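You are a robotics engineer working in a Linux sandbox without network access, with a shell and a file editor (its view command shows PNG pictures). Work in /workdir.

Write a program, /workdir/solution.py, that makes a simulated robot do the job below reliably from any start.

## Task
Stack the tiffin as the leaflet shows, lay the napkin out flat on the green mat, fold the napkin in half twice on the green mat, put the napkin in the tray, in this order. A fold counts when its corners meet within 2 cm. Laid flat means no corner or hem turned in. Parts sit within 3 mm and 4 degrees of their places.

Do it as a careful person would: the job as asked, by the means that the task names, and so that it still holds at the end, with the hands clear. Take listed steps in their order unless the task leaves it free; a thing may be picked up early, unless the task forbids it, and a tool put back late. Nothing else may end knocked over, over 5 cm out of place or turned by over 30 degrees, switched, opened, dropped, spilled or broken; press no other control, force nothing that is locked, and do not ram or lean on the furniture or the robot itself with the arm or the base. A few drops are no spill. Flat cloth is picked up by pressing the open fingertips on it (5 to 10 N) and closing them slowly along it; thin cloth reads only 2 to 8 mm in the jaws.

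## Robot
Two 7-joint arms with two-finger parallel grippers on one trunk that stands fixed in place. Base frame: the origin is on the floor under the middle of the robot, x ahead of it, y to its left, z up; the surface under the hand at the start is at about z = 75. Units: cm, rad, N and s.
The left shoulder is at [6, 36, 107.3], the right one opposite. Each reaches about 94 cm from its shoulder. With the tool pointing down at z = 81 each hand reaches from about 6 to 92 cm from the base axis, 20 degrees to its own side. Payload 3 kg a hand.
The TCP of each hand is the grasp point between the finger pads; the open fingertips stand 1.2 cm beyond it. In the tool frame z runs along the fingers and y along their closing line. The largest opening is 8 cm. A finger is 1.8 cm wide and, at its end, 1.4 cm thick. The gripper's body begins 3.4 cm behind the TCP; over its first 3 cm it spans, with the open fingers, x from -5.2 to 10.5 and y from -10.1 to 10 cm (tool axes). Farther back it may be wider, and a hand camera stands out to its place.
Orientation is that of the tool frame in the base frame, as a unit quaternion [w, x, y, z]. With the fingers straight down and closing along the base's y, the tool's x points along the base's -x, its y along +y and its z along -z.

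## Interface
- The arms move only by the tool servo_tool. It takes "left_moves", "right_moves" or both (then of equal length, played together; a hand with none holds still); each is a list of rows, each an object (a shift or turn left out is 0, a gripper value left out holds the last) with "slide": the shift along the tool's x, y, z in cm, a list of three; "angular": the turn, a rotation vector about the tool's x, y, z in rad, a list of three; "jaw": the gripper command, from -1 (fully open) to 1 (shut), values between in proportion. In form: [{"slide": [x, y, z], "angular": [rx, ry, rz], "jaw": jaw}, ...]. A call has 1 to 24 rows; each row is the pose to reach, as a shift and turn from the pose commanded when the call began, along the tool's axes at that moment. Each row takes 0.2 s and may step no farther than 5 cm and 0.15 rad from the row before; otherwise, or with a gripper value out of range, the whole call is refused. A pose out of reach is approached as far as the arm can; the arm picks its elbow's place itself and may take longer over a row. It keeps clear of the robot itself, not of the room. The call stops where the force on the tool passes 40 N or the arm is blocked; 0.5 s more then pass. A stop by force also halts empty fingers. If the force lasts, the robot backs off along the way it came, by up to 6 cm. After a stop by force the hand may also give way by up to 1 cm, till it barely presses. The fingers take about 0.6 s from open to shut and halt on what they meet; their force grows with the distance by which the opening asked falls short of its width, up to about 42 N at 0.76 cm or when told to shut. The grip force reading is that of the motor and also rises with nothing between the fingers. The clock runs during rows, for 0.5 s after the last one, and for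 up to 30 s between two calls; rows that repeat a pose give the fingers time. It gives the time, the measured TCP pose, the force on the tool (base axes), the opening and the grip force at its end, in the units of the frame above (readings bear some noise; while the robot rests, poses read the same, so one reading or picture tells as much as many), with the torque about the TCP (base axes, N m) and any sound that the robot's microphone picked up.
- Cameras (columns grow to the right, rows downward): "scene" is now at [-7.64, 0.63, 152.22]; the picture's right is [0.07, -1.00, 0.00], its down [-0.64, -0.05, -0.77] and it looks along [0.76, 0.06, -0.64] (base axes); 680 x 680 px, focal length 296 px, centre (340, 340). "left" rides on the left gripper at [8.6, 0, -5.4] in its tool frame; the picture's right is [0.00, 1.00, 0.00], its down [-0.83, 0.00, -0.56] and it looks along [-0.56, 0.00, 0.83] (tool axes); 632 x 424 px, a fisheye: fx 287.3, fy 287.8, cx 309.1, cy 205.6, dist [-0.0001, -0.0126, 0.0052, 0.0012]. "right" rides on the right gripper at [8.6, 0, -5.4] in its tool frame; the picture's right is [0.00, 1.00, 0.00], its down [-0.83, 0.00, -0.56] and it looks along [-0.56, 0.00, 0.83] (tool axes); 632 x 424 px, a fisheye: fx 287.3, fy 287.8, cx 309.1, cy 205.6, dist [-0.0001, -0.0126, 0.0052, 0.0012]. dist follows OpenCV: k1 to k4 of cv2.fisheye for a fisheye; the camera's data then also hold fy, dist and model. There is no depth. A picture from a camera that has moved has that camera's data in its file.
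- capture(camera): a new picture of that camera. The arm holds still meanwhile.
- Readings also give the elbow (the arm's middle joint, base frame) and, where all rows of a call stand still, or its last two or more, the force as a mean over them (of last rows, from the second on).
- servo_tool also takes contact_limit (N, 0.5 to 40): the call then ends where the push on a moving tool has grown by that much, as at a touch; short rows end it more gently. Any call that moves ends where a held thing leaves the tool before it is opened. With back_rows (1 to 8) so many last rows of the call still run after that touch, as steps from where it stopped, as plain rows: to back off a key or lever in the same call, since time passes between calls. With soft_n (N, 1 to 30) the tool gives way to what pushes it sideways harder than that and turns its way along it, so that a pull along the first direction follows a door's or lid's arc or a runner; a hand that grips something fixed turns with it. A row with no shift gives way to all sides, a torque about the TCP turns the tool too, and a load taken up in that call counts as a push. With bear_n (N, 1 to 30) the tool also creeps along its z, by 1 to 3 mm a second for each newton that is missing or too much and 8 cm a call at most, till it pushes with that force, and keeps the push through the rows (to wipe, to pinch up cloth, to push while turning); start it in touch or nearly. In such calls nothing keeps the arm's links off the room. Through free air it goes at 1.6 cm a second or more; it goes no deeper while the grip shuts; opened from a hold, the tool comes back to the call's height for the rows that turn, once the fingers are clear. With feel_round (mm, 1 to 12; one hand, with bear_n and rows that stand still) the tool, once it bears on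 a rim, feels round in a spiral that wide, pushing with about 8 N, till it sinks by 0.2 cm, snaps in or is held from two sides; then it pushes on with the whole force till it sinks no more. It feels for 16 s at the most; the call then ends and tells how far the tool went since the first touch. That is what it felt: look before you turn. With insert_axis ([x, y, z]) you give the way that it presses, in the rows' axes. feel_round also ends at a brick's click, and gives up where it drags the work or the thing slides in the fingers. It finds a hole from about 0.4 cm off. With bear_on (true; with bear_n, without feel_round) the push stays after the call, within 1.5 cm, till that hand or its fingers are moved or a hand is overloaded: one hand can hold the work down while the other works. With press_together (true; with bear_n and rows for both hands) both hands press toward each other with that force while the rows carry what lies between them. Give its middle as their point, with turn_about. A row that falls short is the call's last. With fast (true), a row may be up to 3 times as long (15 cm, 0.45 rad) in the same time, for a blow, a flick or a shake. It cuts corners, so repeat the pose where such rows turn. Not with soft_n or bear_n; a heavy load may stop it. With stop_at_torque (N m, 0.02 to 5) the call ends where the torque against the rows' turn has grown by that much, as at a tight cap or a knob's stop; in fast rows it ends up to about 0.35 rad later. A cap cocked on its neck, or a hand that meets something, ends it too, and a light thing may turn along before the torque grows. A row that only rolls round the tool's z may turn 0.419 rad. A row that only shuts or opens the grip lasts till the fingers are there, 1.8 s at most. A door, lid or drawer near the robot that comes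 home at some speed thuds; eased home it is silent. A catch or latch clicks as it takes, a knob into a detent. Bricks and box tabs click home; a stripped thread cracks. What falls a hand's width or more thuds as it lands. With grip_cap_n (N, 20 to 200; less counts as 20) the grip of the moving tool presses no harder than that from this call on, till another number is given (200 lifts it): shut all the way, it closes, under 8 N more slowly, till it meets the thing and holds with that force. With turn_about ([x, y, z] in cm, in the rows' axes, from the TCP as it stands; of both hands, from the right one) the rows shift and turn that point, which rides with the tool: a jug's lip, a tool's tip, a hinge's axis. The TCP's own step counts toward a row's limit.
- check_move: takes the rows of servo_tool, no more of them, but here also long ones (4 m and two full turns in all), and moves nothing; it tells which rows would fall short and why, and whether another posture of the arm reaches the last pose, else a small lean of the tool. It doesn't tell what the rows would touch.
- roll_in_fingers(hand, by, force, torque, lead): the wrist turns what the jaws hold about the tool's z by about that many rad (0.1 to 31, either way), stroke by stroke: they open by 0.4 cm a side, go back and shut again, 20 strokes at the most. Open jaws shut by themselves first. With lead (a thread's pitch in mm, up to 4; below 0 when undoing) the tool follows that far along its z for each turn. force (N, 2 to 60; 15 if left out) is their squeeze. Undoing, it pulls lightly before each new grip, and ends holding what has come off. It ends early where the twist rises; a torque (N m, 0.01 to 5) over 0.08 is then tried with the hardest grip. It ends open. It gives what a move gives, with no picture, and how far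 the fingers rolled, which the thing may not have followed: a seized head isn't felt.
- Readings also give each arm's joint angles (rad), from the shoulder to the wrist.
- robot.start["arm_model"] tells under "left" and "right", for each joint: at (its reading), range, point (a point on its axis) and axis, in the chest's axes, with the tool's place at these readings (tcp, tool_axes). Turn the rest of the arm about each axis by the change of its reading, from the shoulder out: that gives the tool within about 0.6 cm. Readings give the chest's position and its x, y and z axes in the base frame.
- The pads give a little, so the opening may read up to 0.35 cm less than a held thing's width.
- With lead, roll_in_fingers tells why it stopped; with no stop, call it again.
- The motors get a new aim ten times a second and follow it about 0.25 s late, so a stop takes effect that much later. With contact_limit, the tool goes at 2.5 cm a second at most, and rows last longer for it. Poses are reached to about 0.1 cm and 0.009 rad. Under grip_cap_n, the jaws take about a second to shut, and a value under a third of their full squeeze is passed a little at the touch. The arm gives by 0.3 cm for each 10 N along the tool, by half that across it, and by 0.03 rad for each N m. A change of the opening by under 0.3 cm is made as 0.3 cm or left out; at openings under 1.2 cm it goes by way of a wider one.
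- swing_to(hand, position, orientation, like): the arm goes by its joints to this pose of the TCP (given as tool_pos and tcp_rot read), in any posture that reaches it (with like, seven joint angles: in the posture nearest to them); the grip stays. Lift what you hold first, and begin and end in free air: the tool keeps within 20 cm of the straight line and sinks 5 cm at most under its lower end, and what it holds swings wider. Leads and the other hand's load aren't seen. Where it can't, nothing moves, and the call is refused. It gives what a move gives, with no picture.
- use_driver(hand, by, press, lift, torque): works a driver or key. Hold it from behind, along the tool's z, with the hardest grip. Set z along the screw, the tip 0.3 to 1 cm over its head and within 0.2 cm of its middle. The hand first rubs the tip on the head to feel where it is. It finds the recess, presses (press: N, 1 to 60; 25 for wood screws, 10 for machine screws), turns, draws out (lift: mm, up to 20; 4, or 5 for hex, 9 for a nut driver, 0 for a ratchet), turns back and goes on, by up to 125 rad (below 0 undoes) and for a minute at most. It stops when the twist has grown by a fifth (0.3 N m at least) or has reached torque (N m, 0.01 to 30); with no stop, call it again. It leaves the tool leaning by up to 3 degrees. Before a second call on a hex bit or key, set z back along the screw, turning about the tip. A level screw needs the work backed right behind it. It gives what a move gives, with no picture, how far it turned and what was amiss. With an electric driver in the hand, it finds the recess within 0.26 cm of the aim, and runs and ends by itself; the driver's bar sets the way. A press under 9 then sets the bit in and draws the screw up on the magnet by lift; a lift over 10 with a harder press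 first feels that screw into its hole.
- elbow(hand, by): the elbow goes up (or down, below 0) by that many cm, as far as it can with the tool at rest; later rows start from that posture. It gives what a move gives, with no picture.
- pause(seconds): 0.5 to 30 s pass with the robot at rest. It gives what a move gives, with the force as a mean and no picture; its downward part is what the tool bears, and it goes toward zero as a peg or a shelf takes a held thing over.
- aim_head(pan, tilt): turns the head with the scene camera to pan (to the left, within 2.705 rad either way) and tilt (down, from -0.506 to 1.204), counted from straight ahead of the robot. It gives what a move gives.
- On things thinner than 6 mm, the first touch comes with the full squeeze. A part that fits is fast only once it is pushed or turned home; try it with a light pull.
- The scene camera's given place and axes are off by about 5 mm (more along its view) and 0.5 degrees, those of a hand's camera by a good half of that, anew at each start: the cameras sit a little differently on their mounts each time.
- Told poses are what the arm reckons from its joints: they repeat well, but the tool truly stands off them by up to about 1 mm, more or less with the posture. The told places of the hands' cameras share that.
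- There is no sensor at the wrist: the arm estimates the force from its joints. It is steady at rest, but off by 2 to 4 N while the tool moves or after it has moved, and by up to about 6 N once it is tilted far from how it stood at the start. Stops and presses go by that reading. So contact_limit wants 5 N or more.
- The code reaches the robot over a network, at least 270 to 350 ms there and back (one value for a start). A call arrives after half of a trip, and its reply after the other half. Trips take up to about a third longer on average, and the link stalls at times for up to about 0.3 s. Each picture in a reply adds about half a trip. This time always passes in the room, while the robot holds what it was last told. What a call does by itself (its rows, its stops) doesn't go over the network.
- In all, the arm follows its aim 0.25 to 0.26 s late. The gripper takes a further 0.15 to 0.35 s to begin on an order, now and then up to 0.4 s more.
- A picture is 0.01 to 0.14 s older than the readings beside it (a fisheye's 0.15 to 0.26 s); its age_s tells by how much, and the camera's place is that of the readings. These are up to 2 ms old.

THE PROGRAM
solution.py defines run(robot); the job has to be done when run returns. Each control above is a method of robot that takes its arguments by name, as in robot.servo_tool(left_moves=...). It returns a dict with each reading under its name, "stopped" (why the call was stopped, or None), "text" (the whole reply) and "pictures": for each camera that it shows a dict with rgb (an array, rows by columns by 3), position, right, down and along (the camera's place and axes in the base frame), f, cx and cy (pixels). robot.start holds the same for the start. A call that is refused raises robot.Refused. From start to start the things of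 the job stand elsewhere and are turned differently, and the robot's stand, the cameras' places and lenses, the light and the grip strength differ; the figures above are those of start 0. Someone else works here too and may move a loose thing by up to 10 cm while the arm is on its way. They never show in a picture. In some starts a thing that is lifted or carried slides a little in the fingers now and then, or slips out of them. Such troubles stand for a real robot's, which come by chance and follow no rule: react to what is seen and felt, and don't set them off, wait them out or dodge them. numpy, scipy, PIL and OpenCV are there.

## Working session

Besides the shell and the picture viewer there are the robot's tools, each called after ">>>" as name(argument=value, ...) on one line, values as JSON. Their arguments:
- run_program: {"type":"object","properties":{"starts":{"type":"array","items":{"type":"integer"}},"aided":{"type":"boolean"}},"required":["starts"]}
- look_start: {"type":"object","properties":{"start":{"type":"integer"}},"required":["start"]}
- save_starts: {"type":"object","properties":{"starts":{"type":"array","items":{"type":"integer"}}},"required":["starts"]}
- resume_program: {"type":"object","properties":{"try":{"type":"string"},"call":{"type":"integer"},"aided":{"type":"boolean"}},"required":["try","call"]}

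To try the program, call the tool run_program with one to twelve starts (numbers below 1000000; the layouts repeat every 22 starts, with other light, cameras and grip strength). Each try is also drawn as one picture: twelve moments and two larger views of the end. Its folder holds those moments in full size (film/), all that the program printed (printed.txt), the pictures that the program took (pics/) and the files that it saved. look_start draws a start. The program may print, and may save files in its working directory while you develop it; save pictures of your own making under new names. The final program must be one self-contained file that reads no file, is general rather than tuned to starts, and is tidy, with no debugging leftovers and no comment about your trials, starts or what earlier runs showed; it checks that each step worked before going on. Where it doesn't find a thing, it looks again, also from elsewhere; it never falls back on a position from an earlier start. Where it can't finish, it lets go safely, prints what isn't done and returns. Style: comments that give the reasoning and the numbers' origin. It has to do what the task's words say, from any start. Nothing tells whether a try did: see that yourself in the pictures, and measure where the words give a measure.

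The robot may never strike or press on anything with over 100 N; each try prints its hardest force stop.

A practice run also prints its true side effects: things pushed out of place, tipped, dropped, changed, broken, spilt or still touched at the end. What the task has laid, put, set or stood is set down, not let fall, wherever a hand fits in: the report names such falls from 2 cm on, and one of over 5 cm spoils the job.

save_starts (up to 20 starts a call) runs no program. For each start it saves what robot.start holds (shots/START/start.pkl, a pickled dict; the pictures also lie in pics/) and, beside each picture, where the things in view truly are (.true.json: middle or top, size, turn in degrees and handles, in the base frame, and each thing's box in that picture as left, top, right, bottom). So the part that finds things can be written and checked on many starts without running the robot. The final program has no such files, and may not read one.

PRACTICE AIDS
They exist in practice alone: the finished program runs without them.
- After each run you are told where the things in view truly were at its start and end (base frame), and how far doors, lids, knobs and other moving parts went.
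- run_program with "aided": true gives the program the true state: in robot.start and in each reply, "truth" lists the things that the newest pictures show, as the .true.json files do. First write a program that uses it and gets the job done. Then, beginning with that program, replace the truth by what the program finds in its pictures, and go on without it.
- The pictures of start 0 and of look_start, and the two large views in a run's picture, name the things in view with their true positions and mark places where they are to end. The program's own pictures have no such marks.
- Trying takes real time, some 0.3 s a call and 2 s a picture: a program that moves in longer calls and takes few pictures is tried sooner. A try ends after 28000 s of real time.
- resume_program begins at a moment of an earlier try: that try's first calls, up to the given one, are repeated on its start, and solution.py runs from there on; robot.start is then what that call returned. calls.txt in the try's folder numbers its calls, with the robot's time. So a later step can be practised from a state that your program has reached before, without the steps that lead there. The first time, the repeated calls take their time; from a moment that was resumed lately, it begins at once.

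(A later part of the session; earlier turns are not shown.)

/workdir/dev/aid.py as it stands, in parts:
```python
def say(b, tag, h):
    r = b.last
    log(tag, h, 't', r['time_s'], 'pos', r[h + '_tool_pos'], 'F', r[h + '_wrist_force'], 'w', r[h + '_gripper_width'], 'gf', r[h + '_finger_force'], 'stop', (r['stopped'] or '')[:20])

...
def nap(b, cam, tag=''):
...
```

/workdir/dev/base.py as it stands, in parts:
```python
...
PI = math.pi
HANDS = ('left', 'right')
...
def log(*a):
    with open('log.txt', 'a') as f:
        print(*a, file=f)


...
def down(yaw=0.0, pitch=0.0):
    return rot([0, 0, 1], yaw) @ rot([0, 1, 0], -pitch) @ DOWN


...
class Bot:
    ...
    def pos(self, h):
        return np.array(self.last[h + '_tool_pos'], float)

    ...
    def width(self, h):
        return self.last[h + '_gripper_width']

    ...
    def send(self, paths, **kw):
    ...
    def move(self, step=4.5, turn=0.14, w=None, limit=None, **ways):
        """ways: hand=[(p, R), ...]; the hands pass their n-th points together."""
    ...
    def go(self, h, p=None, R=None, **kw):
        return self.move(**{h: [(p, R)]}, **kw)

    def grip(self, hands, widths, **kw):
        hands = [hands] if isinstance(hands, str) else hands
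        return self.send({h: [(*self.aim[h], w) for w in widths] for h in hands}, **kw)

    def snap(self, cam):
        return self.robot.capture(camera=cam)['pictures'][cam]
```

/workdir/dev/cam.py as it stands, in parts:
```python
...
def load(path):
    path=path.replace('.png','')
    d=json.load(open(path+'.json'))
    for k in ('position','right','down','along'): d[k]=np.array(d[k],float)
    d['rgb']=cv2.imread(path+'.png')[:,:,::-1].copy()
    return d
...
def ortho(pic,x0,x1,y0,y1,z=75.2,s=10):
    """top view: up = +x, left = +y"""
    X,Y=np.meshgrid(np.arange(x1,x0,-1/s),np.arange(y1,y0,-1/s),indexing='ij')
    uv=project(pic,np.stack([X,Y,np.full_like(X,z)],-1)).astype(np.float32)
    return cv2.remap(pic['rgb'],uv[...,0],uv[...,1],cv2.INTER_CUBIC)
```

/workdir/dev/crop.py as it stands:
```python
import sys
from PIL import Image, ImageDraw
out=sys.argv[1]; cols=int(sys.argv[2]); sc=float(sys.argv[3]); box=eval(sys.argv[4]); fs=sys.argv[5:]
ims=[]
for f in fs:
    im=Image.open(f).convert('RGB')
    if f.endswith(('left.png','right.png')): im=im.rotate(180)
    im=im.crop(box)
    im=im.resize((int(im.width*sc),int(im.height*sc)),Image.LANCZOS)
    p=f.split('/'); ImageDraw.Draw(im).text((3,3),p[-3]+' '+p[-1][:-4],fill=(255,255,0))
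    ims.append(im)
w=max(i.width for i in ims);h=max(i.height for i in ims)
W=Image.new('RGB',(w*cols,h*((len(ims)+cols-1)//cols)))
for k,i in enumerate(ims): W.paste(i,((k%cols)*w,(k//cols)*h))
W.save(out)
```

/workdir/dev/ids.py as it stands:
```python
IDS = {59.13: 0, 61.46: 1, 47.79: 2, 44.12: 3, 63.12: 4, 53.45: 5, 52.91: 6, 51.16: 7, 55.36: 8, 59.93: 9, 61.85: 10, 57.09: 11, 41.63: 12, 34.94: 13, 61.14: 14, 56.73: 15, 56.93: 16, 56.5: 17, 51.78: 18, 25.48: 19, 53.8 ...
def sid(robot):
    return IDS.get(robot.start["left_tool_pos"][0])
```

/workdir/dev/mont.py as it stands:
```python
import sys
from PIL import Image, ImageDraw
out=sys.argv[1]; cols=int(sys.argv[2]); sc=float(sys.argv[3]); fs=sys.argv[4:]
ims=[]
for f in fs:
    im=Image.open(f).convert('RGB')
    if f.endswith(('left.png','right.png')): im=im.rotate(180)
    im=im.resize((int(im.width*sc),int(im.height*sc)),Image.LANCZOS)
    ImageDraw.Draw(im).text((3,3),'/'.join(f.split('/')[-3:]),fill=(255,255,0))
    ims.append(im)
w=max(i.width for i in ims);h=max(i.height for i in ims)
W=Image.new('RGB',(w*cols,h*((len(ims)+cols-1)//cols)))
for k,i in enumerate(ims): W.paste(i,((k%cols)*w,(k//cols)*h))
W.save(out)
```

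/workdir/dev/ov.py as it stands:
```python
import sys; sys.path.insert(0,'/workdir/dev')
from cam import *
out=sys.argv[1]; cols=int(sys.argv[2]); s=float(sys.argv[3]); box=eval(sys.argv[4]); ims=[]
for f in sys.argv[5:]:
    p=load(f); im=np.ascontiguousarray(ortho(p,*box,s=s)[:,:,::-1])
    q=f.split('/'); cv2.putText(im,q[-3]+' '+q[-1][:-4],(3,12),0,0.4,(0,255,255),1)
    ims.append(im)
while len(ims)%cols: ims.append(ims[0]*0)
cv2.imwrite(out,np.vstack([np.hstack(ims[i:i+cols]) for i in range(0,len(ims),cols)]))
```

```bash
cd /workdir; R=$(ls -d runs/* | tail -1); echo $R; cut -c1-170 $R/log.txt; tail -1 $R/calls.txt; python3 dev/crop.py v/a.png 5 1.6 "(265,270,425,410)" $(ls $R/pics/*scene.png | tail -5); python3 dev/mont.py v/b.png 2 1 $(ls $R/pics/*right.png | tail -2); python3 -c "
from PIL import Image
a=Image.open('v/a.png');b=Image.open('v/b.png');c=Image.new('RGB',(1280,a.height+b.height));c.paste(a,(0,0));c.paste(b,(0,a.height));c.save('v/a.png')"
```

```text
runs/017_start2
   NAP yaw 90 [[49.9, 9.2, 81.5], [56.1, 12.7, 107.0], [57.0, -10.3, 104.5], [55.6, -10.8, 82.0]] open 0.1 top 107.0 sides [26.5 23.2 22.5 20.8]
   NAP yaw 45 [[50.0, 13.3, 81.2], [56.1, 13.1, 107.0], [57.1, -10.9, 104.4], [56.7, -11.6, 81.9]] open 0.13 top 107.0 sides [26.5 24.2 22.5 25.8]
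   !! short left [ 56.   12.6 106. ] [ 56.19  13.34 105.91] 0.017087591700664227 [0.075, 0.023, 0.353, 2.073, -0.016, 1.051, 0.45]
   !! short right [ 56.   -9.6 106. ] [ 56.09 -10.29 105.77] 0.013268308197282119 [0.337, 0.063, 0.141, 2.025, -0.017, 1.063, -1.077]
   NAP yaw 0 [[53.4, 14.9, 80.7], [56.1, 13.3, 106.9], [56.4, -11.2, 103.4], [57.6, -10.9, 81.7]] open 0.18 top 106.9 sides [26.4 24.8 21.7 26.2]
   NAP yaw -45 [[55.2, 15.6, 80.7], [55.9, 12.6, 107.0], [56.3, -10.6, 103.5], [57.1, -10.5, 82.0]] open 0.16 top 107.0 sides [26.5 23.5 21.5 26.2]
   NAP yaw -90 [[57.6, 15.8, 80.7], [56.0, 12.6, 107.0], [56.3, -10.6, 103.5], [56.5, -10.5, 81.9]] open 0.14 top 107.0 sides [26.5 23.5 21.6 26.4]
taut 25.09 [-0.2 -3.7 -1.3] [ 0.9  4.4 -0.5] 97.0
   NAP flat [[50.0, 15.1, 75.3], [77.5, 14.8, 75.4], [76.1, -11.3, 75.3], [52.1, -11.6, 76.2]] open 0.92 top 77.7 sides [27.5 26.1 24.  26.8]
51 111.7 s capture
```

View /workdir/v/a.png

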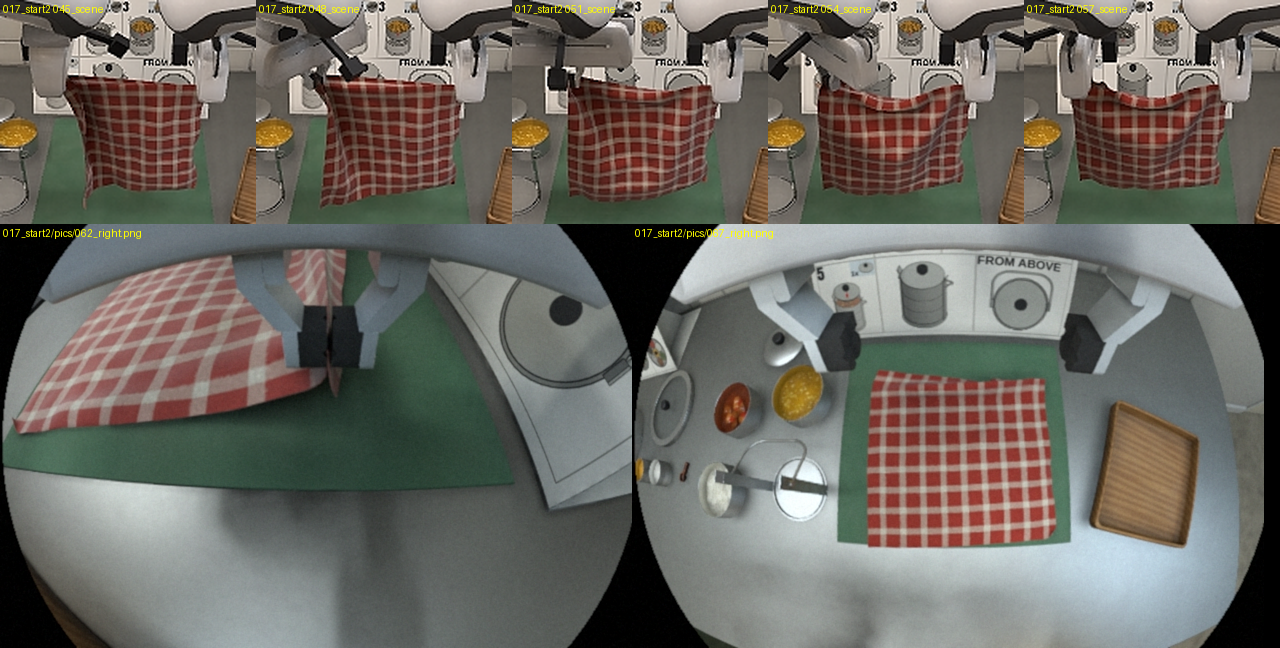

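```bash
cd /workdir && python3 - <<'EOF'
import sys; sys.path.insert(0,'dev')
from cam import *
from PIL import Image
a=ortho(load('runs/017_start2/pics/067_right.png'),47,81,-15,19,s=18)
b=np.array(Image.open('runs/017_start2/pics/062_right.png').convert('RGB').rotate(180).crop((0,150,102,252)).resize((612,612),Image.BICUBIC))
Image.fromarray(np.hstack([a[:612,:612],b])).save('v/a.png')
EOF
```

```text
(no output)
```

View /workdir/v/a.png

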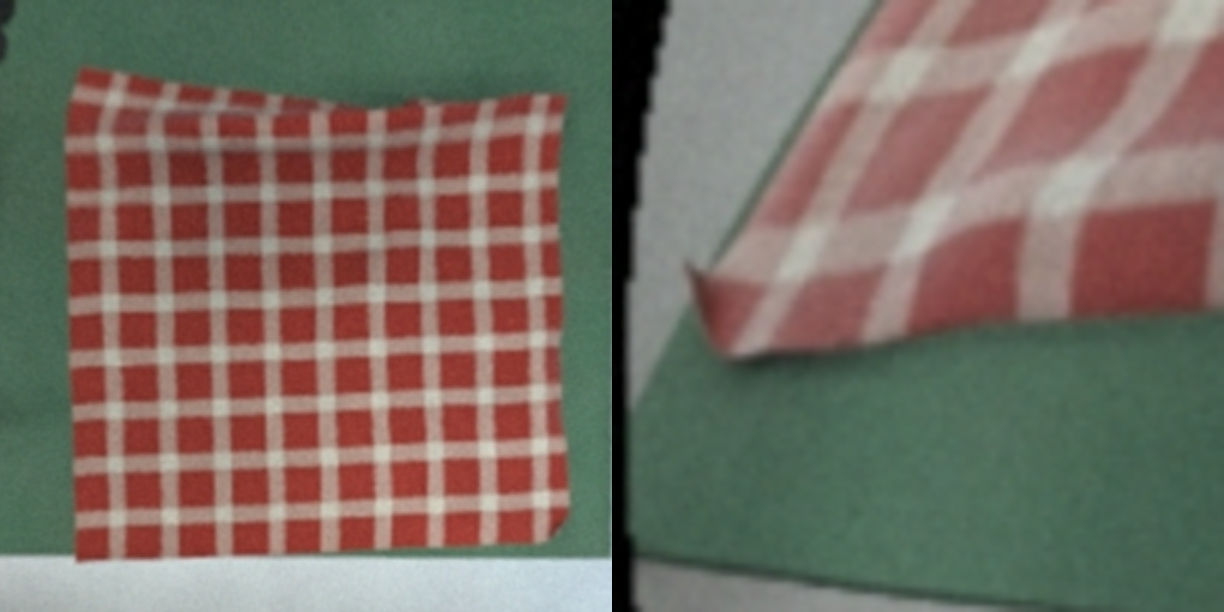

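```bash
cd /workdir && for r in runs/006* runs/007* runs/008*; do echo $r; grep -h NAP $r/log.txt $r/printed.txt 2>/dev/null | tail -2 | cut -c1-150; ls $r/pics/*[lr]*t.png | tail -2 | xargs -n1 basename | tr '\n' ' '; echo; done
```

```text
runs/006_start0
   NAP hang 90 [[59.9, -7.0, 119.9], [54.2, -8.8, 95.4], [60.3, -13.0, 82.6], [64.0, -8.3, 97.3]] open 0.11 top 119.9 sides [25.2 14.8 15.9 23. ]
   NAP hang 135 [[59.2, -7.3, 120.0], [57.0, -13.2, 95.6], [63.3, -9.9, 82.4], [57.7, -8.0, 96.3]] open 0.11 top 120.0 sides [25.2 15.  15.1 23.8]
026_left.png 028_left.png 
runs/006_start2
   NAP hang 90 [[60.1, -7.5, 119.4], [55.5, -11.5, 94.9], [62.4, -6.3, 80.7], [56.6, -6.7, 93.7]] open 0.13 top 119.4 sides [25.2 16.6 14.2 25.9]
   NAP hang 135 [[59.8, -7.6, 119.4], [60.4, -13.5, 94.9], [60.3, -5.0, 80.7], [57.0, -9.7, 93.6]] open 0.13 top 119.4 sides [25.2 16.5 14.1 26. ]
026_left.png 028_left.png 
runs/006_start3
   NAP hang 90 [[60.2, -6.6, 119.5], [56.8, -10.6, 104.2], [58.0, -6.5, 88.3], [56.7, -12.9, 96.9]] open 0.12 top 119.7 sides [16.2 16.5 10.8 23.7]
   NAP hang 135 [[59.2, -7.0, 119.5], [59.3, -12.3, 104.2], [57.7, -8.0, 88.2], [60.6, -13.9, 96.9]] open 0.12 top 119.7 sides [16.2 16.6 10.9 23.7]
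026_left.png 028_left.png 
runs/007_start0
   NAP hang [[67.0, 7.5, 84.4], [69.0, -0.7, 88.8], [71.1, 8.9, 109.0], [65.1, 4.7, 101.7]] open 0.11 top 116.3 sides [ 9.5 22.5 10.3 17.6]
   NAP trail [[66.6, 10.2, 82.2], [68.3, 1.7, 86.5], [71.5, 11.2, 106.8], [64.6, 7.1, 99.5]] open 0.12 top 114.1 sides [ 9.7 22.6 10.8 17.7]
002_right.png 015_left.png 
runs/007_start10
   NAP hang [[69.3, 3.3, 115.7], [69.3, 9.4, 90.9], [75.6, 1.9, 77.2], [67.5, 9.3, 90.2]] open 0.13 top 115.7 sides [25.5 16.8 17.  26.3]
   NAP trail [[69.1, 3.6, 115.6], [68.5, 8.9, 90.6], [75.1, 2.0, 77.0], [66.8, 8.7, 89.9]] open 0.13 top 115.6 sides [25.6 16.6 16.7 26.3]
002_right.png 015_left.png 
runs/007_start2
   NAP hang [[61.4, 5.1, 89.1], [74.1, 6.9, 85.8], [75.7, -4.6, 102.1], [67.5, 0.1, 112.7]] open 0.15 top 115.7 sides [13.2 20.  14.2 24.9]
   NAP trail [[61.0, 8.7, 84.9], [72.2, 12.0, 81.6], [77.8, 1.7, 98.1], [67.3, 4.0, 108.5]] open 0.14 top 111.5 sides [12.1 20.2 15.  24.9]
002_right.png 015_left.png 
runs/007_start4
   NAP  [[83.0, -24.0, 75.3], [88.5, -30.8, 75.1], [91.6, -40.3, 75.1], [76.8, -33.1, 75.1]] open 0.26 top 80.7 sides [ 8.7 10.  16.5 11. ]
000_right.png 002_right.png 
runs/007_start7
   NAP  [[83.0, -14.0, 75.3], [88.5, -20.8, 75.1], [91.6, -30.3, 75.1], [76.8, -23.1, 75.1]] open 0.26 top 80.7 sides [ 8.7 10.  16.5 11. ]
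   NAP hang [[68.8, 4.4, 91.0], [73.2, -0.9, 81.6], [68.0, 7.0, 95.4], [69.8, 2.7, 113.5]] open 0.15 top 116.1 sides [11.7 16.7 18.7 22.6]
000_right.png 002_right.png 
runs/007_start8
   NAP hang [[72.0, 7.1, 104.3], [70.5, 1.1, 107.1], [75.5, 0.4, 113.6], [64.6, 8.3, 109.3]] open 0.14 top 118.8 sides [ 6.8  8.2 14.1  9. ]
   NAP trail [[70.9, 12.8, 75.3], [69.7, 4.8, 76.5], [74.4, 3.8, 83.1], [63.6, 11.7, 78.7]] open 0.16 top 88.3 sides [ 8.2  8.2 14.1  8.1]
002_right.png 016_left.png 
runs/008_start0
   NAP open [[50.8, 14.6, 101.5], [54.1, -0.4, 101.8], [53.0, 0.1, 75.7], [46.7, 17.3, 77.9]] open 0.09 top 103.9 sides [15.4 26.1 18.4 24.1]
   NAP flat [[66.8, 20.1, 75.3], [70.1, 1.8, 75.3], [60.2, -5.1, 75.3], [57.4, 12.6, 75.4]] open 0.36 top 80.3 sides [18.6 12.1 17.9 12. ]
028_right.png 044_right.png 
runs/008_start10
   NAP open [[59.0, -16.9, 88.1], [58.0, -14.3, 76.3], [55.8, -5.5, 83.2], [58.5, -11.8, 103.1]] open 0.14 top 107.5 sides [12.1 11.4 21.  15.9]
   NAP flat [[70.2, -22.9, 75.5], [78.7, -12.0, 75.3], [72.8, -6.7, 75.3], [56.6, -11.5, 78.2]] open 0.44 top 80.7 sides [13.8  7.9 17.1 18. ]
029_right.png 046_right.png 
runs/008_start2
   NAP open [[51.7, 12.3, 83.2], [56.0, 13.4, 108.9], [60.9, 22.6, 84.4], [56.8, 6.7, 75.3]] open 0.17 top 108.9 sides [26.1 26.6 18.8 10.9]
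   NAP flat [[68.6, 10.1, 75.3], [50.9, 13.3, 76.6], [72.8, 16.0, 77.6], [71.0, 10.0, 75.3]] open 0.55 top 80.4 sides [18.  22.1  6.7  2.4]
029_right.png 047_right.png 
runs/008_start7
   NAP open [[60.9, 24.1, 82.6], [55.8, 23.3, 106.7], [51.4, 22.3, 82.5], [52.2, 16.7, 75.3]] open 0.15 top 107.4 sides [24.6 24.6  9.2 13.6]
   NAP flat [[74.3, 18.7, 77.8], [51.9, 23.6, 75.3], [74.6, 18.3, 75.8], [63.4, 22.2, 76.2]] open 0.34 top 79.0 sides [23.1 23.3 11.9 11.6]
029_right.png 047_right.png 
```

```bash
cd /workdir && ls runs/008_start10/pics runs/008_start7/pics runs/008_start0/pics | grep png | tr '\n' ' '; python3 dev/ov.py v/a.png 5 5.5 "(28,84,-22,25)" runs/008_start0/pics/015_left.png runs/008_start0/pics/028_right.png runs/008_start0/pics/044_right.png runs/008_start10/pics/015_left.png runs/008_start10/pics/029_right.png runs/008_start10/pics/046_right.png runs/008_start7/pics/015_left.png runs/008_start7/pics/029_right.png runs/008_start2/pics/015_left.png runs/008_start2/pics/029_right.png; cat runs/008_start10/log.txt | cut -c1-150 | head -8
```

```text
000_left.png 000_right.png 000_scene.png 002_right.png 010_scene.png 014_left.png 019_left.png 023_scene.png 028_right.png 037_scene.png 044_right.png 000_left.png 000_right.png 000_scene.png 002_right.png 011_scene.png 015_left.png 020_left.png 024_scene.png 029_right.png 037_scene.png 046_right.png 000_left.png 000_right.png 000_scene.png 002_right.png 011_scene.png 015_left.png 020_left.png 024_scene.png 029_right.png 038_scene.png 047_right.png    NAP  [[83.0, -24.0, 75.3], [88.5, -30.8, 75.1], [91.6, -40.3, 75.1], [76.8, -33.1, 75.1]] open 0.26 top 80.7 sides [ 8.7 10.  16.5 11. ]
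pinched right t 12.1 pos [83.41, -24.32, 76.44] F [-1.0, -0.7, 5.6] w 0.17 gf 22.7 stop 
   NAP hang [[61.8, 8.0, 115.4], [59.0, 8.1, 91.6], [65.4, 16.3, 78.0], [58.0, 8.8, 89.9]] open 0.13 top 115.8 sides [24.  17.1 15.9 25.8]
hang 38.0 2
   NAP trail [[37.1, -14.1, 82.6], [51.6, 1.8, 75.2], [65.7, 11.5, 75.3], [52.5, -4.0, 75.3]] open 0.41 top 82.9 sides [22.8 17.1 20.4 19.8]
pinched left t 35.3 pos [65.37, 10.93, 76.56] F [-1.5, -4.2, 5.0] w 0.0 gf 14.8 stop 
   NAP tip [[37.1, -14.1, 82.6], [51.5, 1.7, 75.2], [65.7, 11.5, 75.2], [52.5, -4.0, 75.3]] open 0.4 top 82.9 sides [22.6 17.3 20.4 19.8]
stretched left t 40.1 pos [64.13, 14.53, 103.69] F [1.0, -2.4, 0.2] w 0.0 gf 15.0 stop Traceback (most recent call last):
  File "/workdir/dev/ov.py", line 5, in <module>
    p=load(f); im=np.ascontiguousarray(ortho(p,*box,s=s)[:,:,::-1])
  File "/workdir/dev/cam.py", line 4, in load
    d=json.load(open(path+'.json'))
                ~~~~^^^^^^^^^^^^^^
FileNotFoundError: [Errno 2] No such file or directory: 'runs/008_start0/pics/015_left.json'
```

View /workdir/v/a.png

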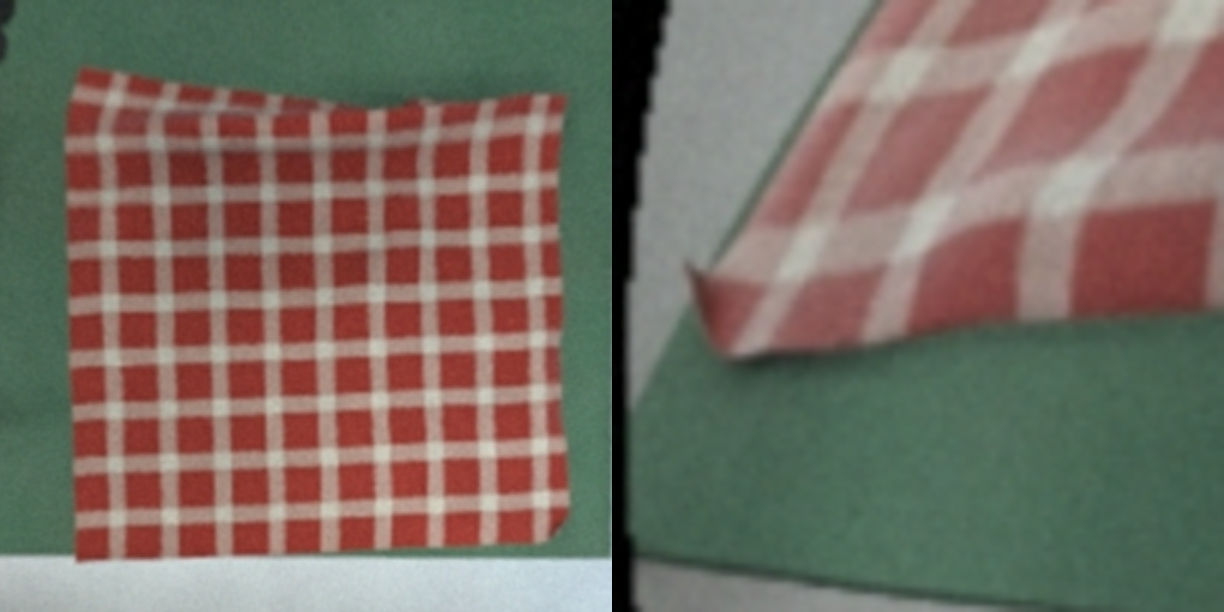

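```bash
cd /workdir && python3 dev/ov.py v/c.png 5 5.5 "(28,84,-22,25)" runs/008_start0/pics/014_left.png runs/008_start0/pics/028_right.png runs/008_start0/pics/044_right.png runs/008_start10/pics/015_left.png runs/008_start10/pics/029_right.png runs/008_start10/pics/046_right.png runs/008_start7/pics/015_left.png runs/008_start7/pics/029_right.png runs/008_start2/pics/015_left.png runs/008_start2/pics/029_right.png
```

```text
(no output)
```

View /workdir/v/c.png

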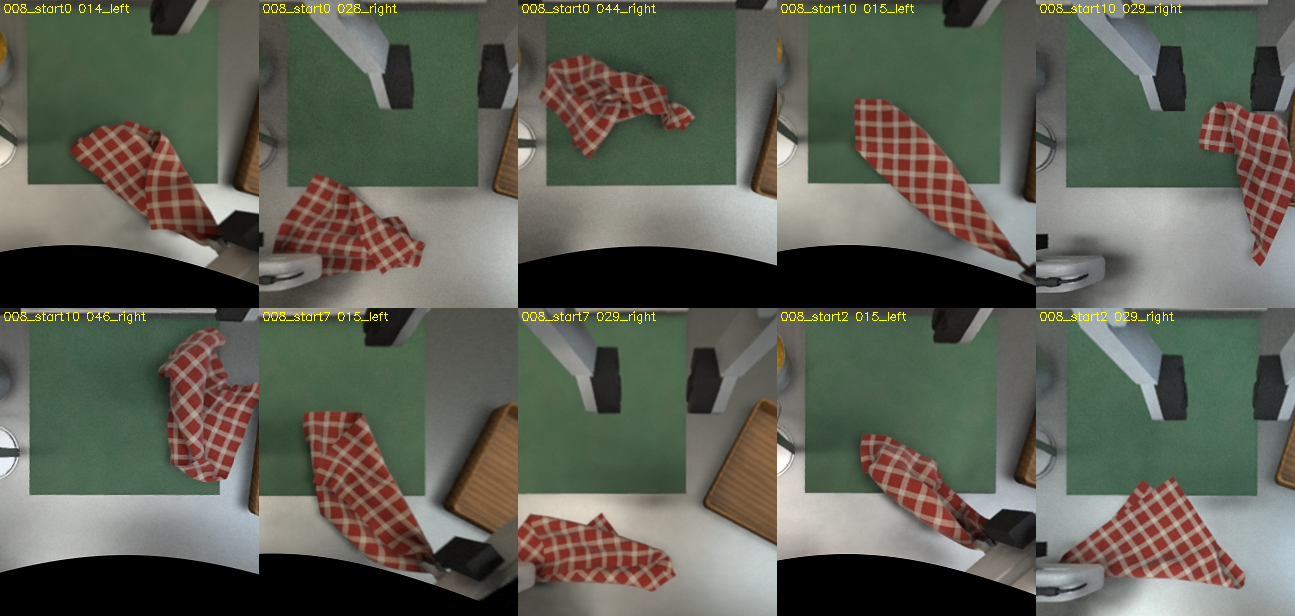

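```bash
cd /workdir && cat >> dev/aid.py <<'EOF'


def pinch2(b, spots, z=75.2, w=6, f=8, hover=90):
    b.move(w=w, **{h: [([*xy, hover], R), ([*xy, z + 2.2], R)] for h, (xy, R) in spots.items()})
    hands = list(spots)
    b.move(step=0.3, limit=5, **{h: [([*xy, z + 0.8], R)] for h, (xy, R) in spots.items()})
    b.grip(hands, [w] * 3, bear_n=f)
    for _ in range(4):
        ws = list(np.arange(max(b.width(h) for h in hands), 1.35, -0.35))[:20] + [0] * 3
        b.grip(hands, ws, bear_n=f)
        for h in hands: say(b, 'pinched', h)
        if not b.last['stopped']:
            break
EOF
cat > dev/e9.py <<'EOF'
def run(robot):
    b = Bot(robot)
    h = 'right'; y0 = 2.5
    R9 = down(PI / 2); R0 = down(0)
    b.move(left=[([55, 25, 100], R9)], right=[([62, -10, 100], R9)])
    pinch2(b, {'left': ((63.8, 13.9), R9), 'right': ((64.4, -10.7), R9)})
    span = 24.4
    two = lambda x, z: dict(left=([x, 1.6 + span / 2, z], R9), right=([x, 1.6 - span / 2, z], R9))
    path = lambda *pts: {k: [two(*p)[k] for p in pts] for k in HANDS}
    b.move(step=2, **path((64, 84), (66, 90), (73, 90)))
    say(b, 'up', 'left'); say(b, 'up', h)
    nap(b, h, 'hang')
    b.move(step=1.5, **path((72, 87), (62, 79.5), (59, 77.6)))
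    nap(b, h, 'laid')
    b.grip(HANDS, [8] * 4)
    b.move(left=[(b.pos('left') + [0, 0, 8], None), ([55, y0 + 24, 104], None), ([45, y0 + 34, 104], R0)], right=[(b.pos(h) + [0, 0, 8], None), ([62, y0 - 10, 104], None), ([62, y0, 106], down(0, -0.37))])
    nap(b, h, 'half')
EOF
cat dev/base.py dev/aid.py dev/ids.py dev/e9.py > solution.py
```

```text
(no output)
```

>>> resume_program(try="017_start2", call=50, aided=true)

```text
start 2: the program ran to its end; ended at 142 s after 12 calls; force stops 0; side effects: none; picture: runs/018_start2/film.png
truly, at the start (base frame, cm): rice tin middle [56.4, 43.0, 77.3], turned -68.0 degrees; dal tin middle [72.5, 27.0, 77.3], turned -90.0 degrees; stew tin middle [70.7, 41.3, 77.3], turned -95.0 degrees; tiffin lid middle [84.5, 35.0, 76.7], turned -77.0 degrees; napkin middle [84.3, -33.9, 76.7], its own corners [[83.0, -24.0, 75.3], [88.5, -30.8, 75.1], [91.6, -40.3, 75.1], [76.8, -33.1, 75.1]], 26% lying open; green mat top [66.5, 2.5, 75.2], turned 90.0 degrees; tray top [59.4, -30.8, 75.5], turned -108.0 degrees; tray middle [59.4, -30.8, 76.4], turned -108.0 degrees; tiffin carrier middle [58.7, 27.0, 82.0], turned -90.0 degrees
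truly, at the end (base frame, cm): rice tin middle [56.4, 43.0, 77.3], turned -68.0 degrees; dal tin middle [72.5, 27.0, 77.3], turned -90.0 degrees; stew tin middle [70.7, 41.3, 77.3], turned -95.0 degrees; tiffin lid middle [84.5, 35.0, 76.7], turned -77.0 degrees; napkin middle [64.4, 1.1, 75.5], its own corners [[69.9, 15.3, 75.3], [70.4, 13.0, 75.3], [69.4, -13.1, 75.3], [68.6, -11.1, 76.0]], 51% lying open; green mat top [66.5, 2.5, 75.2], turned 90.0 degrees; tray top [59.4, -30.8, 75.5], turned -108.0 degrees; tiffin carrier middle [58.7, 27.0, 82.0], turned -90.0 degrees; spice scoop middle [59.0, 58.0, 75.5], turned -20.0 degrees; tiffin leaflet middle [93.7, 4.5, 88.3], turned -90.0 degrees; salt cup middle [58.0, 66.5, 77.0], turned -90.0 degrees; tray middle [59.4, -30.8, 76.4], turned -108.0 degrees
```

```bash
cd /workdir; R=$(ls -d runs/* | tail -1); echo $R; cut -c1-170 $R/log.txt; tail -1 $R/calls.txt; python3 dev/mont.py v/a.png 3 0.68 $(ls $R/pics/*right.png | tail -3)
```

```text
runs/018_start2
pinched left t 125.5 pos [63.92, 13.96, 76.58] F [-3.8, -1.6, 9.8] w 0.19 gf 41.8 stop 
pinched right t 125.5 pos [64.52, -10.5, 76.57] F [-1.2, 1.5, 8.0] w 0.22 gf 41.9 stop 
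up left t 128.7 pos [73.03, 13.88, 89.57] F [-0.3, -1.7, -0.7] w 0.19 gf 42.2 stop 
up right t 128.7 pos [72.97, -10.68, 89.44] F [0.5, -0.3, -0.1] w 0.22 gf 41.8 stop 
   NAP hang [[71.5, 15.4, 77.3], [70.4, 13.0, 75.3], [74.1, -13.4, 78.3], [70.8, -11.3, 78.0]] open 0.12 top 89.6 sides [ 3.3 26.8  3.9 26.7]
   NAP laid [[69.9, 15.3, 75.3], [70.4, 13.0, 75.3], [68.7, -13.3, 75.3], [68.2, -11.1, 76.0]] open 0.48 top 77.2 sides [ 2.4 26.4  2.4 26.5]
   NAP half [[69.9, 15.3, 75.3], [70.4, 13.0, 75.3], [69.4, -13.1, 75.3], [68.6, -11.1, 76.0]] open 0.51 top 77.1 sides [ 2.4 26.1  2.3 26.4]
62 141.2 s capture
```

View /workdir/v/a.png

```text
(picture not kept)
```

```bash
cd /workdir && cat > dev/e9.py <<'EOF'
def run(robot):
    b = Bot(robot)
    h = 'right'; y0 = 2.5
    R9 = down(PI / 2); R0 = down(0)
    pinch2(b, {h: ((63.3, -8.3), R0)}, w=6.5, f=22)
    b.go(h, [63.3, -8, 80], step=2)
    nap(b, h, 'up')
    b.move(step=2, right=[([63.3, -4, 84], None), ([63.3, 2, 86], None)])
    nap(b, h, 'top'); b.snap('scene')
    b.move(step=2, right=[([63.3, 6, 84], None), ([63.3, 9.5, 79.5], None)])
    nap(b, h, 'over')
    b.grip(h, [8] * 4)
    b.move(right=[(b.pos(h) + [0, 0, 8], None), ([62, y0, 100], down(0, -0.37))])
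    nap(b, h, 'quarter')
EOF
cat dev/base.py dev/aid.py dev/ids.py dev/e9.py > solution.py
cat > dev/last.sh <<'EOF'
#!/bin/bash
# usage: last.sh N cols scale
cd /workdir; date; R=$(ls -d runs/* | tail -1); echo $R; cut -c1-150 $R/log.txt; tail -1 $R/calls.txt
python3 dev/mont.py v/a.png $2 $3 $(ls $R/pics/*t.png | tail -$1)
EOF
chmod +x dev/last.sh
```

```text
(no output)
```

>>> resume_program(try="018_start2", call=61, aided=true)

```text
start 2: the program ran to its end; ended at 171 s after 15 calls; force stops 0; side effects: none; picture: runs/019_start2/film.png
truly, at the start (base frame, cm): rice tin middle [56.4, 43.0, 77.3], turned -68.0 degrees; dal tin middle [72.5, 27.0, 77.3], turned -90.0 degrees; stew tin middle [70.7, 41.3, 77.3], turned -95.0 degrees; tiffin lid middle [84.5, 35.0, 76.7], turned -77.0 degrees; napkin middle [84.3, -33.9, 76.7], its own corners [[83.0, -24.0, 75.3], [88.5, -30.8, 75.1], [91.6, -40.3, 75.1], [76.8, -33.1, 75.1]], 26% lying open; green mat top [66.5, 2.5, 75.2], turned 90.0 degrees; tray top [59.4, -30.8, 75.5], turned -108.0 degrees; tray middle [59.4, -30.8, 76.4], turned -108.0 degrees; tiffin carrier middle [58.7, 27.0, 82.0], turned -90.0 degrees
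truly, at the end (base frame, cm): rice tin middle [56.4, 43.0, 77.3], turned -68.0 degrees; dal tin middle [72.5, 27.0, 77.3], turned -90.0 degrees; stew tin middle [70.7, 41.3, 77.3], turned -95.0 degrees; tiffin lid middle [84.5, 35.0, 76.7], turned -77.0 degrees; napkin middle [65.0, 5.7, 76.0], its own corners [[69.1, 15.2, 75.3], [72.8, 11.1, 75.3], [69.2, 5.8, 75.5], [71.6, -0.2, 76.2]], 29% lying open; green mat top [66.5, 2.5, 75.2], turned 90.0 degrees; tray top [59.4, -30.8, 75.5], turned -108.0 degrees; tiffin carrier middle [58.7, 27.0, 82.0], turned -90.0 degrees; tiffin leaflet middle [93.7, 4.5, 88.3], turned -90.0 degrees; spice scoop middle [59.0, 58.0, 75.5], turned -20.0 degrees; tray middle [59.4, -30.8, 76.4], turned -108.0 degrees; salt cup middle [58.0, 66.5, 77.0], turned -90.0 degrees
```

```bash
/workdir/dev/last.sh 4 2 0.8
```

```text
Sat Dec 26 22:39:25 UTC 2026
runs/019_start2
   !! servo_tool 148.7 ['stopped in row 4 (right hand): the held thing left the tool; the commanded pose is now the measured one']
pinched right t 148.7 pos [63.54, -8.27, 76.63] F [0.1, 0.3, 0.0] w 5.24 gf 0.0 stop stopped in row 4 (ri
pinched right t 157.7 pos [63.82, -8.26, 76.58] F [1.0, -1.2, 20.7] w 0.38 gf 7.3 stop 
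   !! short right [63.3 -8.  80. ] [63.06 -8.05 78.86] 0.01732022356623711 [0.51, 0.682, -0.054, 1.861, 0.054, 0.6, 0.417]
   NAP up [[69.1, 15.2, 75.3], [72.8, 11.2, 75.3], [65.4, -11.8, 77.5], [68.9, -11.5, 75.3]] open 0.47 top 79.7 sides [ 5.4 24.3  4.1 26.7]
   NAP top [[69.1, 15.2, 75.3], [72.8, 11.1, 75.3], [66.2, -1.4, 84.0], [70.5, -7.9, 77.0]] open 0.34 top 86.4 sides [ 5.5 16.6 10.5 23.2]
   NAP over [[69.1, 15.2, 75.3], [72.8, 11.1, 75.3], [66.2, 6.0, 77.7], [71.9, 0.6, 77.1]] open 0.29 top 80.1 sides [ 5.5  8.7  7.9 15. ]
   NAP quarter [[69.1, 15.2, 75.3], [72.8, 11.1, 75.3], [69.2, 5.8, 75.5], [71.6, -0.2, 76.2]] open 0.29 top 79.3 sides [ 5.5  6.4  6.5 15.6]
76 170.4 s capture
```

View /workdir/v/a.png

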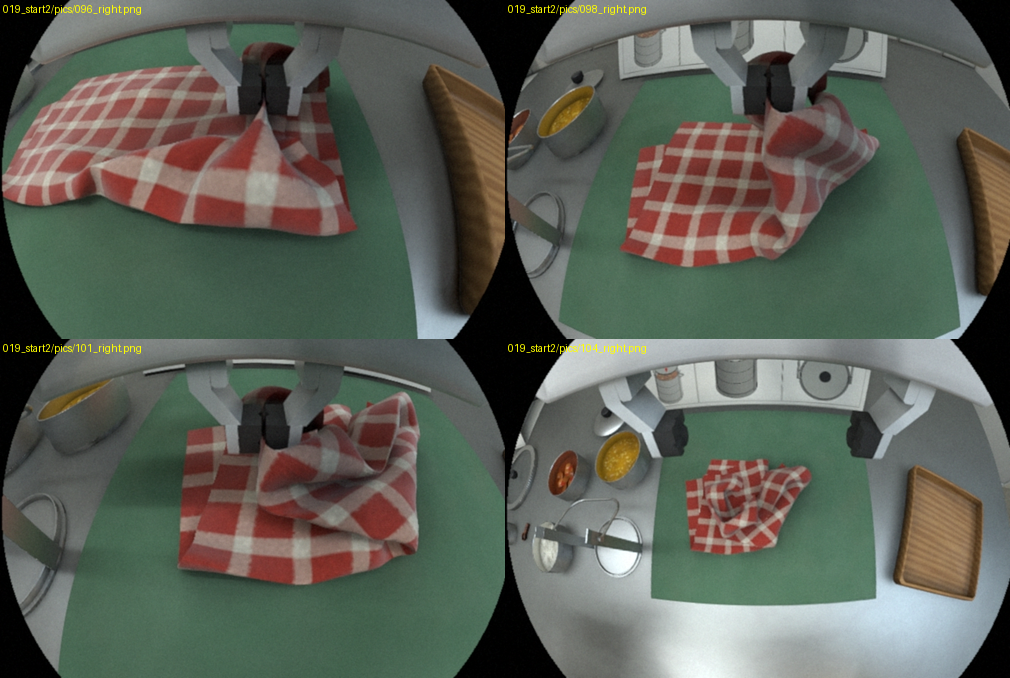

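```bash
cd /workdir && cat >> dev/aid.py <<'EOF'


def scoop(b, h, inner, d, R, w=8, f=8, z=75.2, stops=(), hover=86):
    """inner: xy of the inner pad's face, which stays; d: unit direction from it to the outer finger."""
    inner = np.asarray(inner, float); d = np.asarray(d, float)
    at = lambda w, z: np.array([*(inner + d * w / 2), z])
    b.move(w=w, **{h: [(at(w, hover), R), (at(w, z + 2.2), R)]})
    b.go(h, at(w, z + 0.8), step=0.3, limit=5)
    b.grip(h, [w] * 3, bear_n=f)
    for end in list(stops) + [0]:
        for _ in range(4):
            ws = list(np.arange(b.width(h) - 0.3, max(end, 1.35), -0.35))[:20] + ([0] * 3 if end == 0 else [end] * 2)
            b.send({h: [(at(v, b.aim[h][0][2]), R, v) for v in ws]}, bear_n=f); say(b, 'scoop', h)
            if not b.last['stopped']:
                break
        nap(b, h, 'scoop %.1f' % end)
EOF
cat > dev/e9.py <<'EOF'
def run(robot):
    b = Bot(robot)
    h = 'right'; y0 = 2.5
    R9 = down(PI / 2); R0 = down(0)
    scoop(b, h, (63.3, -6.2), (0, -1), R0, stops=(5, 2.5))
    b.go(h, b.pos(h) + [0, 1, 6], step=2); say(b, 'up', h)
    nap(b, h, 'up')
EOF
cat dev/base.py dev/aid.py dev/ids.py dev/e9.py > solution.py
```

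```text
(no output)
```

>>> resume_program(try="018_start2", call=61, aided=true)

```text
start 2: the program ran to its end; ended at 158 s after 11 calls; force stops 0; side effects: tf napkin is still touched; picture: runs/020_start2/film.png
truly, at the start (base frame, cm): rice tin middle [56.4, 43.0, 77.3], turned -68.0 degrees; dal tin middle [72.5, 27.0, 77.3], turned -90.0 degrees; stew tin middle [70.7, 41.3, 77.3], turned -95.0 degrees; tiffin lid middle [84.5, 35.0, 76.7], turned -77.0 degrees; napkin middle [84.3, -33.9, 76.7], its own corners [[83.0, -24.0, 75.3], [88.5, -30.8, 75.1], [91.6, -40.3, 75.1], [76.8, -33.1, 75.1]], 26% lying open; green mat top [66.5, 2.5, 75.2], turned 90.0 degrees; tray top [59.4, -30.8, 75.5], turned -108.0 degrees; tray middle [59.4, -30.8, 76.4], turned -108.0 degrees; tiffin carrier middle [58.7, 27.0, 82.0], turned -90.0 degrees
truly, at the end (base frame, cm): rice tin middle [56.4, 43.0, 77.3], turned -68.0 degrees; dal tin middle [72.5, 27.0, 77.3], turned -90.0 degrees; stew tin middle [70.7, 41.3, 77.3], turned -95.0 degrees; tiffin lid middle [84.5, 35.0, 76.7], turned -77.0 degrees; napkin middle [64.3, 2.0, 77.7], its own corners [[69.8, 15.3, 75.3], [71.3, 13.0, 75.4], [65.3, -9.3, 80.1], [65.9, -8.2, 81.7]], 41% lying open; green mat top [66.5, 2.5, 75.2], turned 90.0 degrees; tray top [59.4, -30.8, 75.5], turned -108.0 degrees; tray middle [59.4, -30.8, 76.4], turned -108.0 degrees; tiffin carrier middle [58.7, 27.0, 82.0], turned -90.0 degrees; tiffin leaflet middle [93.7, 4.5, 88.3], turned -90.0 degrees; spice scoop middle [59.0, 58.0, 75.5], turned -20.0 degrees; salt cup middle [58.0, 66.5, 77.0], turned -90.0 degrees
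```

```bash
/workdir/dev/last.sh 4 2 0.8
```

```text
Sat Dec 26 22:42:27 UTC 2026
runs/020_start2
scoop right t 149.8 pos [63.45, -8.87, 76.57] F [0.5, -3.9, 8.5] w 4.98 gf 0.0 stop 
   NAP scoop 5.0 [[69.9, 15.3, 75.3], [70.5, 13.0, 75.3], [69.6, -13.1, 75.3], [68.6, -11.3, 75.8]] open 0.5 top 77.2 sides [ 2.4 26.1  2.1 26.6]
scoop right t 152.9 pos [63.33, -7.43, 76.58] F [1.0, -3.7, 8.0] w 2.32 gf 0.2 stop 
   NAP scoop 2.5 [[69.9, 15.3, 75.3], [70.5, 13.0, 75.3], [67.6, -12.6, 75.3], [67.2, -10.9, 76.5]] open 0.46 top 78.3 sides [ 2.4 25.8  2.1 26.4]
scoop right t 155.2 pos [63.33, -6.28, 76.56] F [2.0, -5.1, 7.2] w 0.28 gf 42.0 stop 
   NAP scoop 0.0 [[69.8, 15.3, 75.3], [71.1, 13.2, 75.3], [65.9, -11.4, 75.3], [66.5, -9.1, 75.5]] open 0.43 top 78.5 sides [ 2.5 25.1  2.4 24.6]
up right t 157.3 pos [63.15, -5.08, 82.1] F [0.6, 0.0, -1.3] w 0.28 gf 42.2 stop 
   NAP up [[69.8, 15.3, 75.3], [71.3, 13.0, 75.4], [65.3, -9.3, 80.1], [65.9, -8.2, 81.7]] open 0.41 top 83.9 sides [ 2.7 23.6  2.  24.7]
72 157.6 s capture
```

View /workdir/v/a.png

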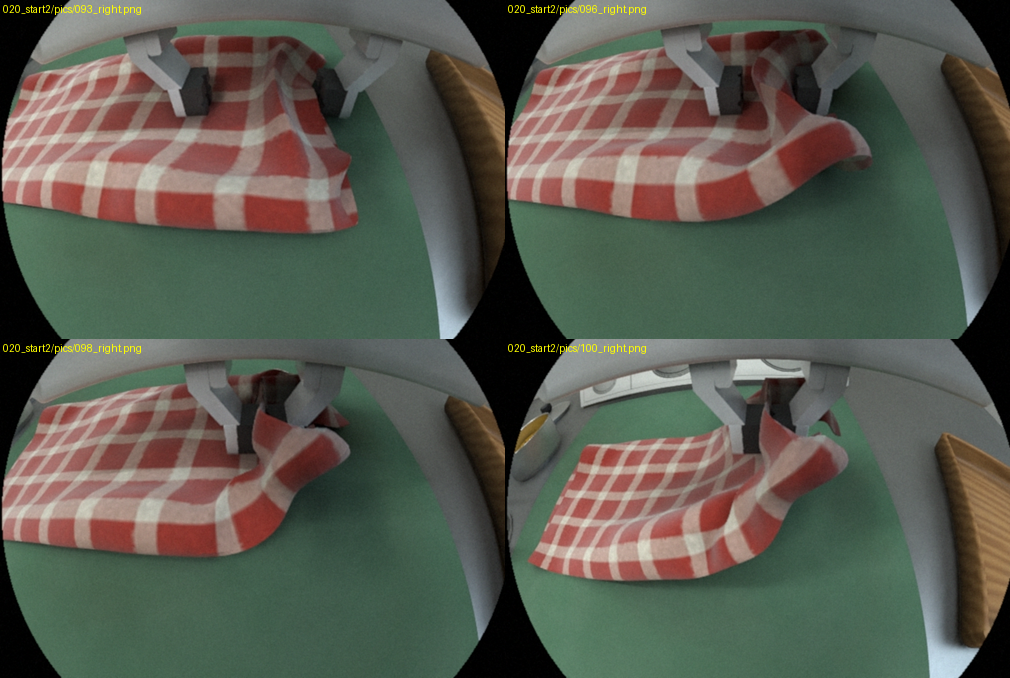

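```bash
cd /workdir && cat > dev/e9.py <<'EOF'
def run(robot):
    b = Bot(robot)
    h = 'right'; y0 = 2.5
    R9 = down(PI / 2); R0 = down(0)
    x = 63.3
    b.move(step=1.5, right=[([x, -2, 83.2], None), ([x, 2, 83.2], None), ([x, 6, 81], None), ([x, 7.8, 78.3], None)])
    nap(b, h, 'over')
    b.send({h: [(np.array([x, 7.8 + w / 2, 78.3]), R0, w) for w in (2, 4, 6, 8)]})
    nap(b, h, 'opened')
    b.move(step=1.5, right=[([x, 16, 78.8], None)])
    nap(b, h, 'swept')
    b.move(right=[(b.pos(h) + [0, 0, 8], None), ([62, y0, 100], down(0, -0.37))])
    nap(b, h, 'quarter')
EOF
cat dev/base.py dev/aid.py dev/ids.py dev/e9.py > solution.py
```

```text
(no output)
```

>>> resume_program(try="020_start2", call=71, aided=true)

```text
start 2: the program ran to its end; ended at 168 s after 8 calls; force stops 0; side effects: none; picture: runs/021_start2/film.png
truly, at the start (base frame, cm): rice tin middle [56.4, 43.0, 77.3], turned -68.0 degrees; dal tin middle [72.5, 27.0, 77.3], turned -90.0 degrees; stew tin middle [70.7, 41.3, 77.3], turned -95.0 degrees; tiffin lid middle [84.5, 35.0, 76.7], turned -77.0 degrees; napkin middle [84.3, -33.9, 76.7], its own corners [[83.0, -24.0, 75.3], [88.5, -30.8, 75.1], [91.6, -40.3, 75.1], [76.8, -33.1, 75.1]], 26% lying open; green mat top [66.5, 2.5, 75.2], turned 90.0 degrees; tray top [59.4, -30.8, 75.5], turned -108.0 degrees; tray middle [59.4, -30.8, 76.4], turned -108.0 degrees; tiffin carrier middle [58.7, 27.0, 82.0], turned -90.0 degrees
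truly, at the end (base frame, cm): rice tin middle [56.4, 43.0, 77.3], turned -68.0 degrees; dal tin middle [72.5, 27.0, 77.3], turned -90.0 degrees; stew tin middle [70.7, 41.3, 77.3], turned -95.0 degrees; tiffin lid middle [84.5, 35.0, 76.7], turned -77.0 degrees; napkin middle [64.4, 8.3, 75.7], its own corners [[69.8, 15.3, 75.3], [72.4, 12.9, 75.3], [70.7, 16.2, 75.9], [68.8, 12.5, 77.1]], 27% lying open; green mat top [66.5, 2.5, 75.2], turned 90.0 degrees; tray top [59.4, -30.8, 75.5], turned -108.0 degrees; tiffin carrier middle [57.5, 30.5, 82.0], turned -73.0 degrees; tiffin leaflet middle [93.7, 4.5, 88.3], turned -90.0 degrees; spice scoop middle [59.0, 58.0, 75.5], turned -20.0 degrees; tray middle [59.4, -30.8, 76.4], turned -108.0 degrees; salt cup middle [58.0, 66.5, 77.0], turned -90.0 degrees
```

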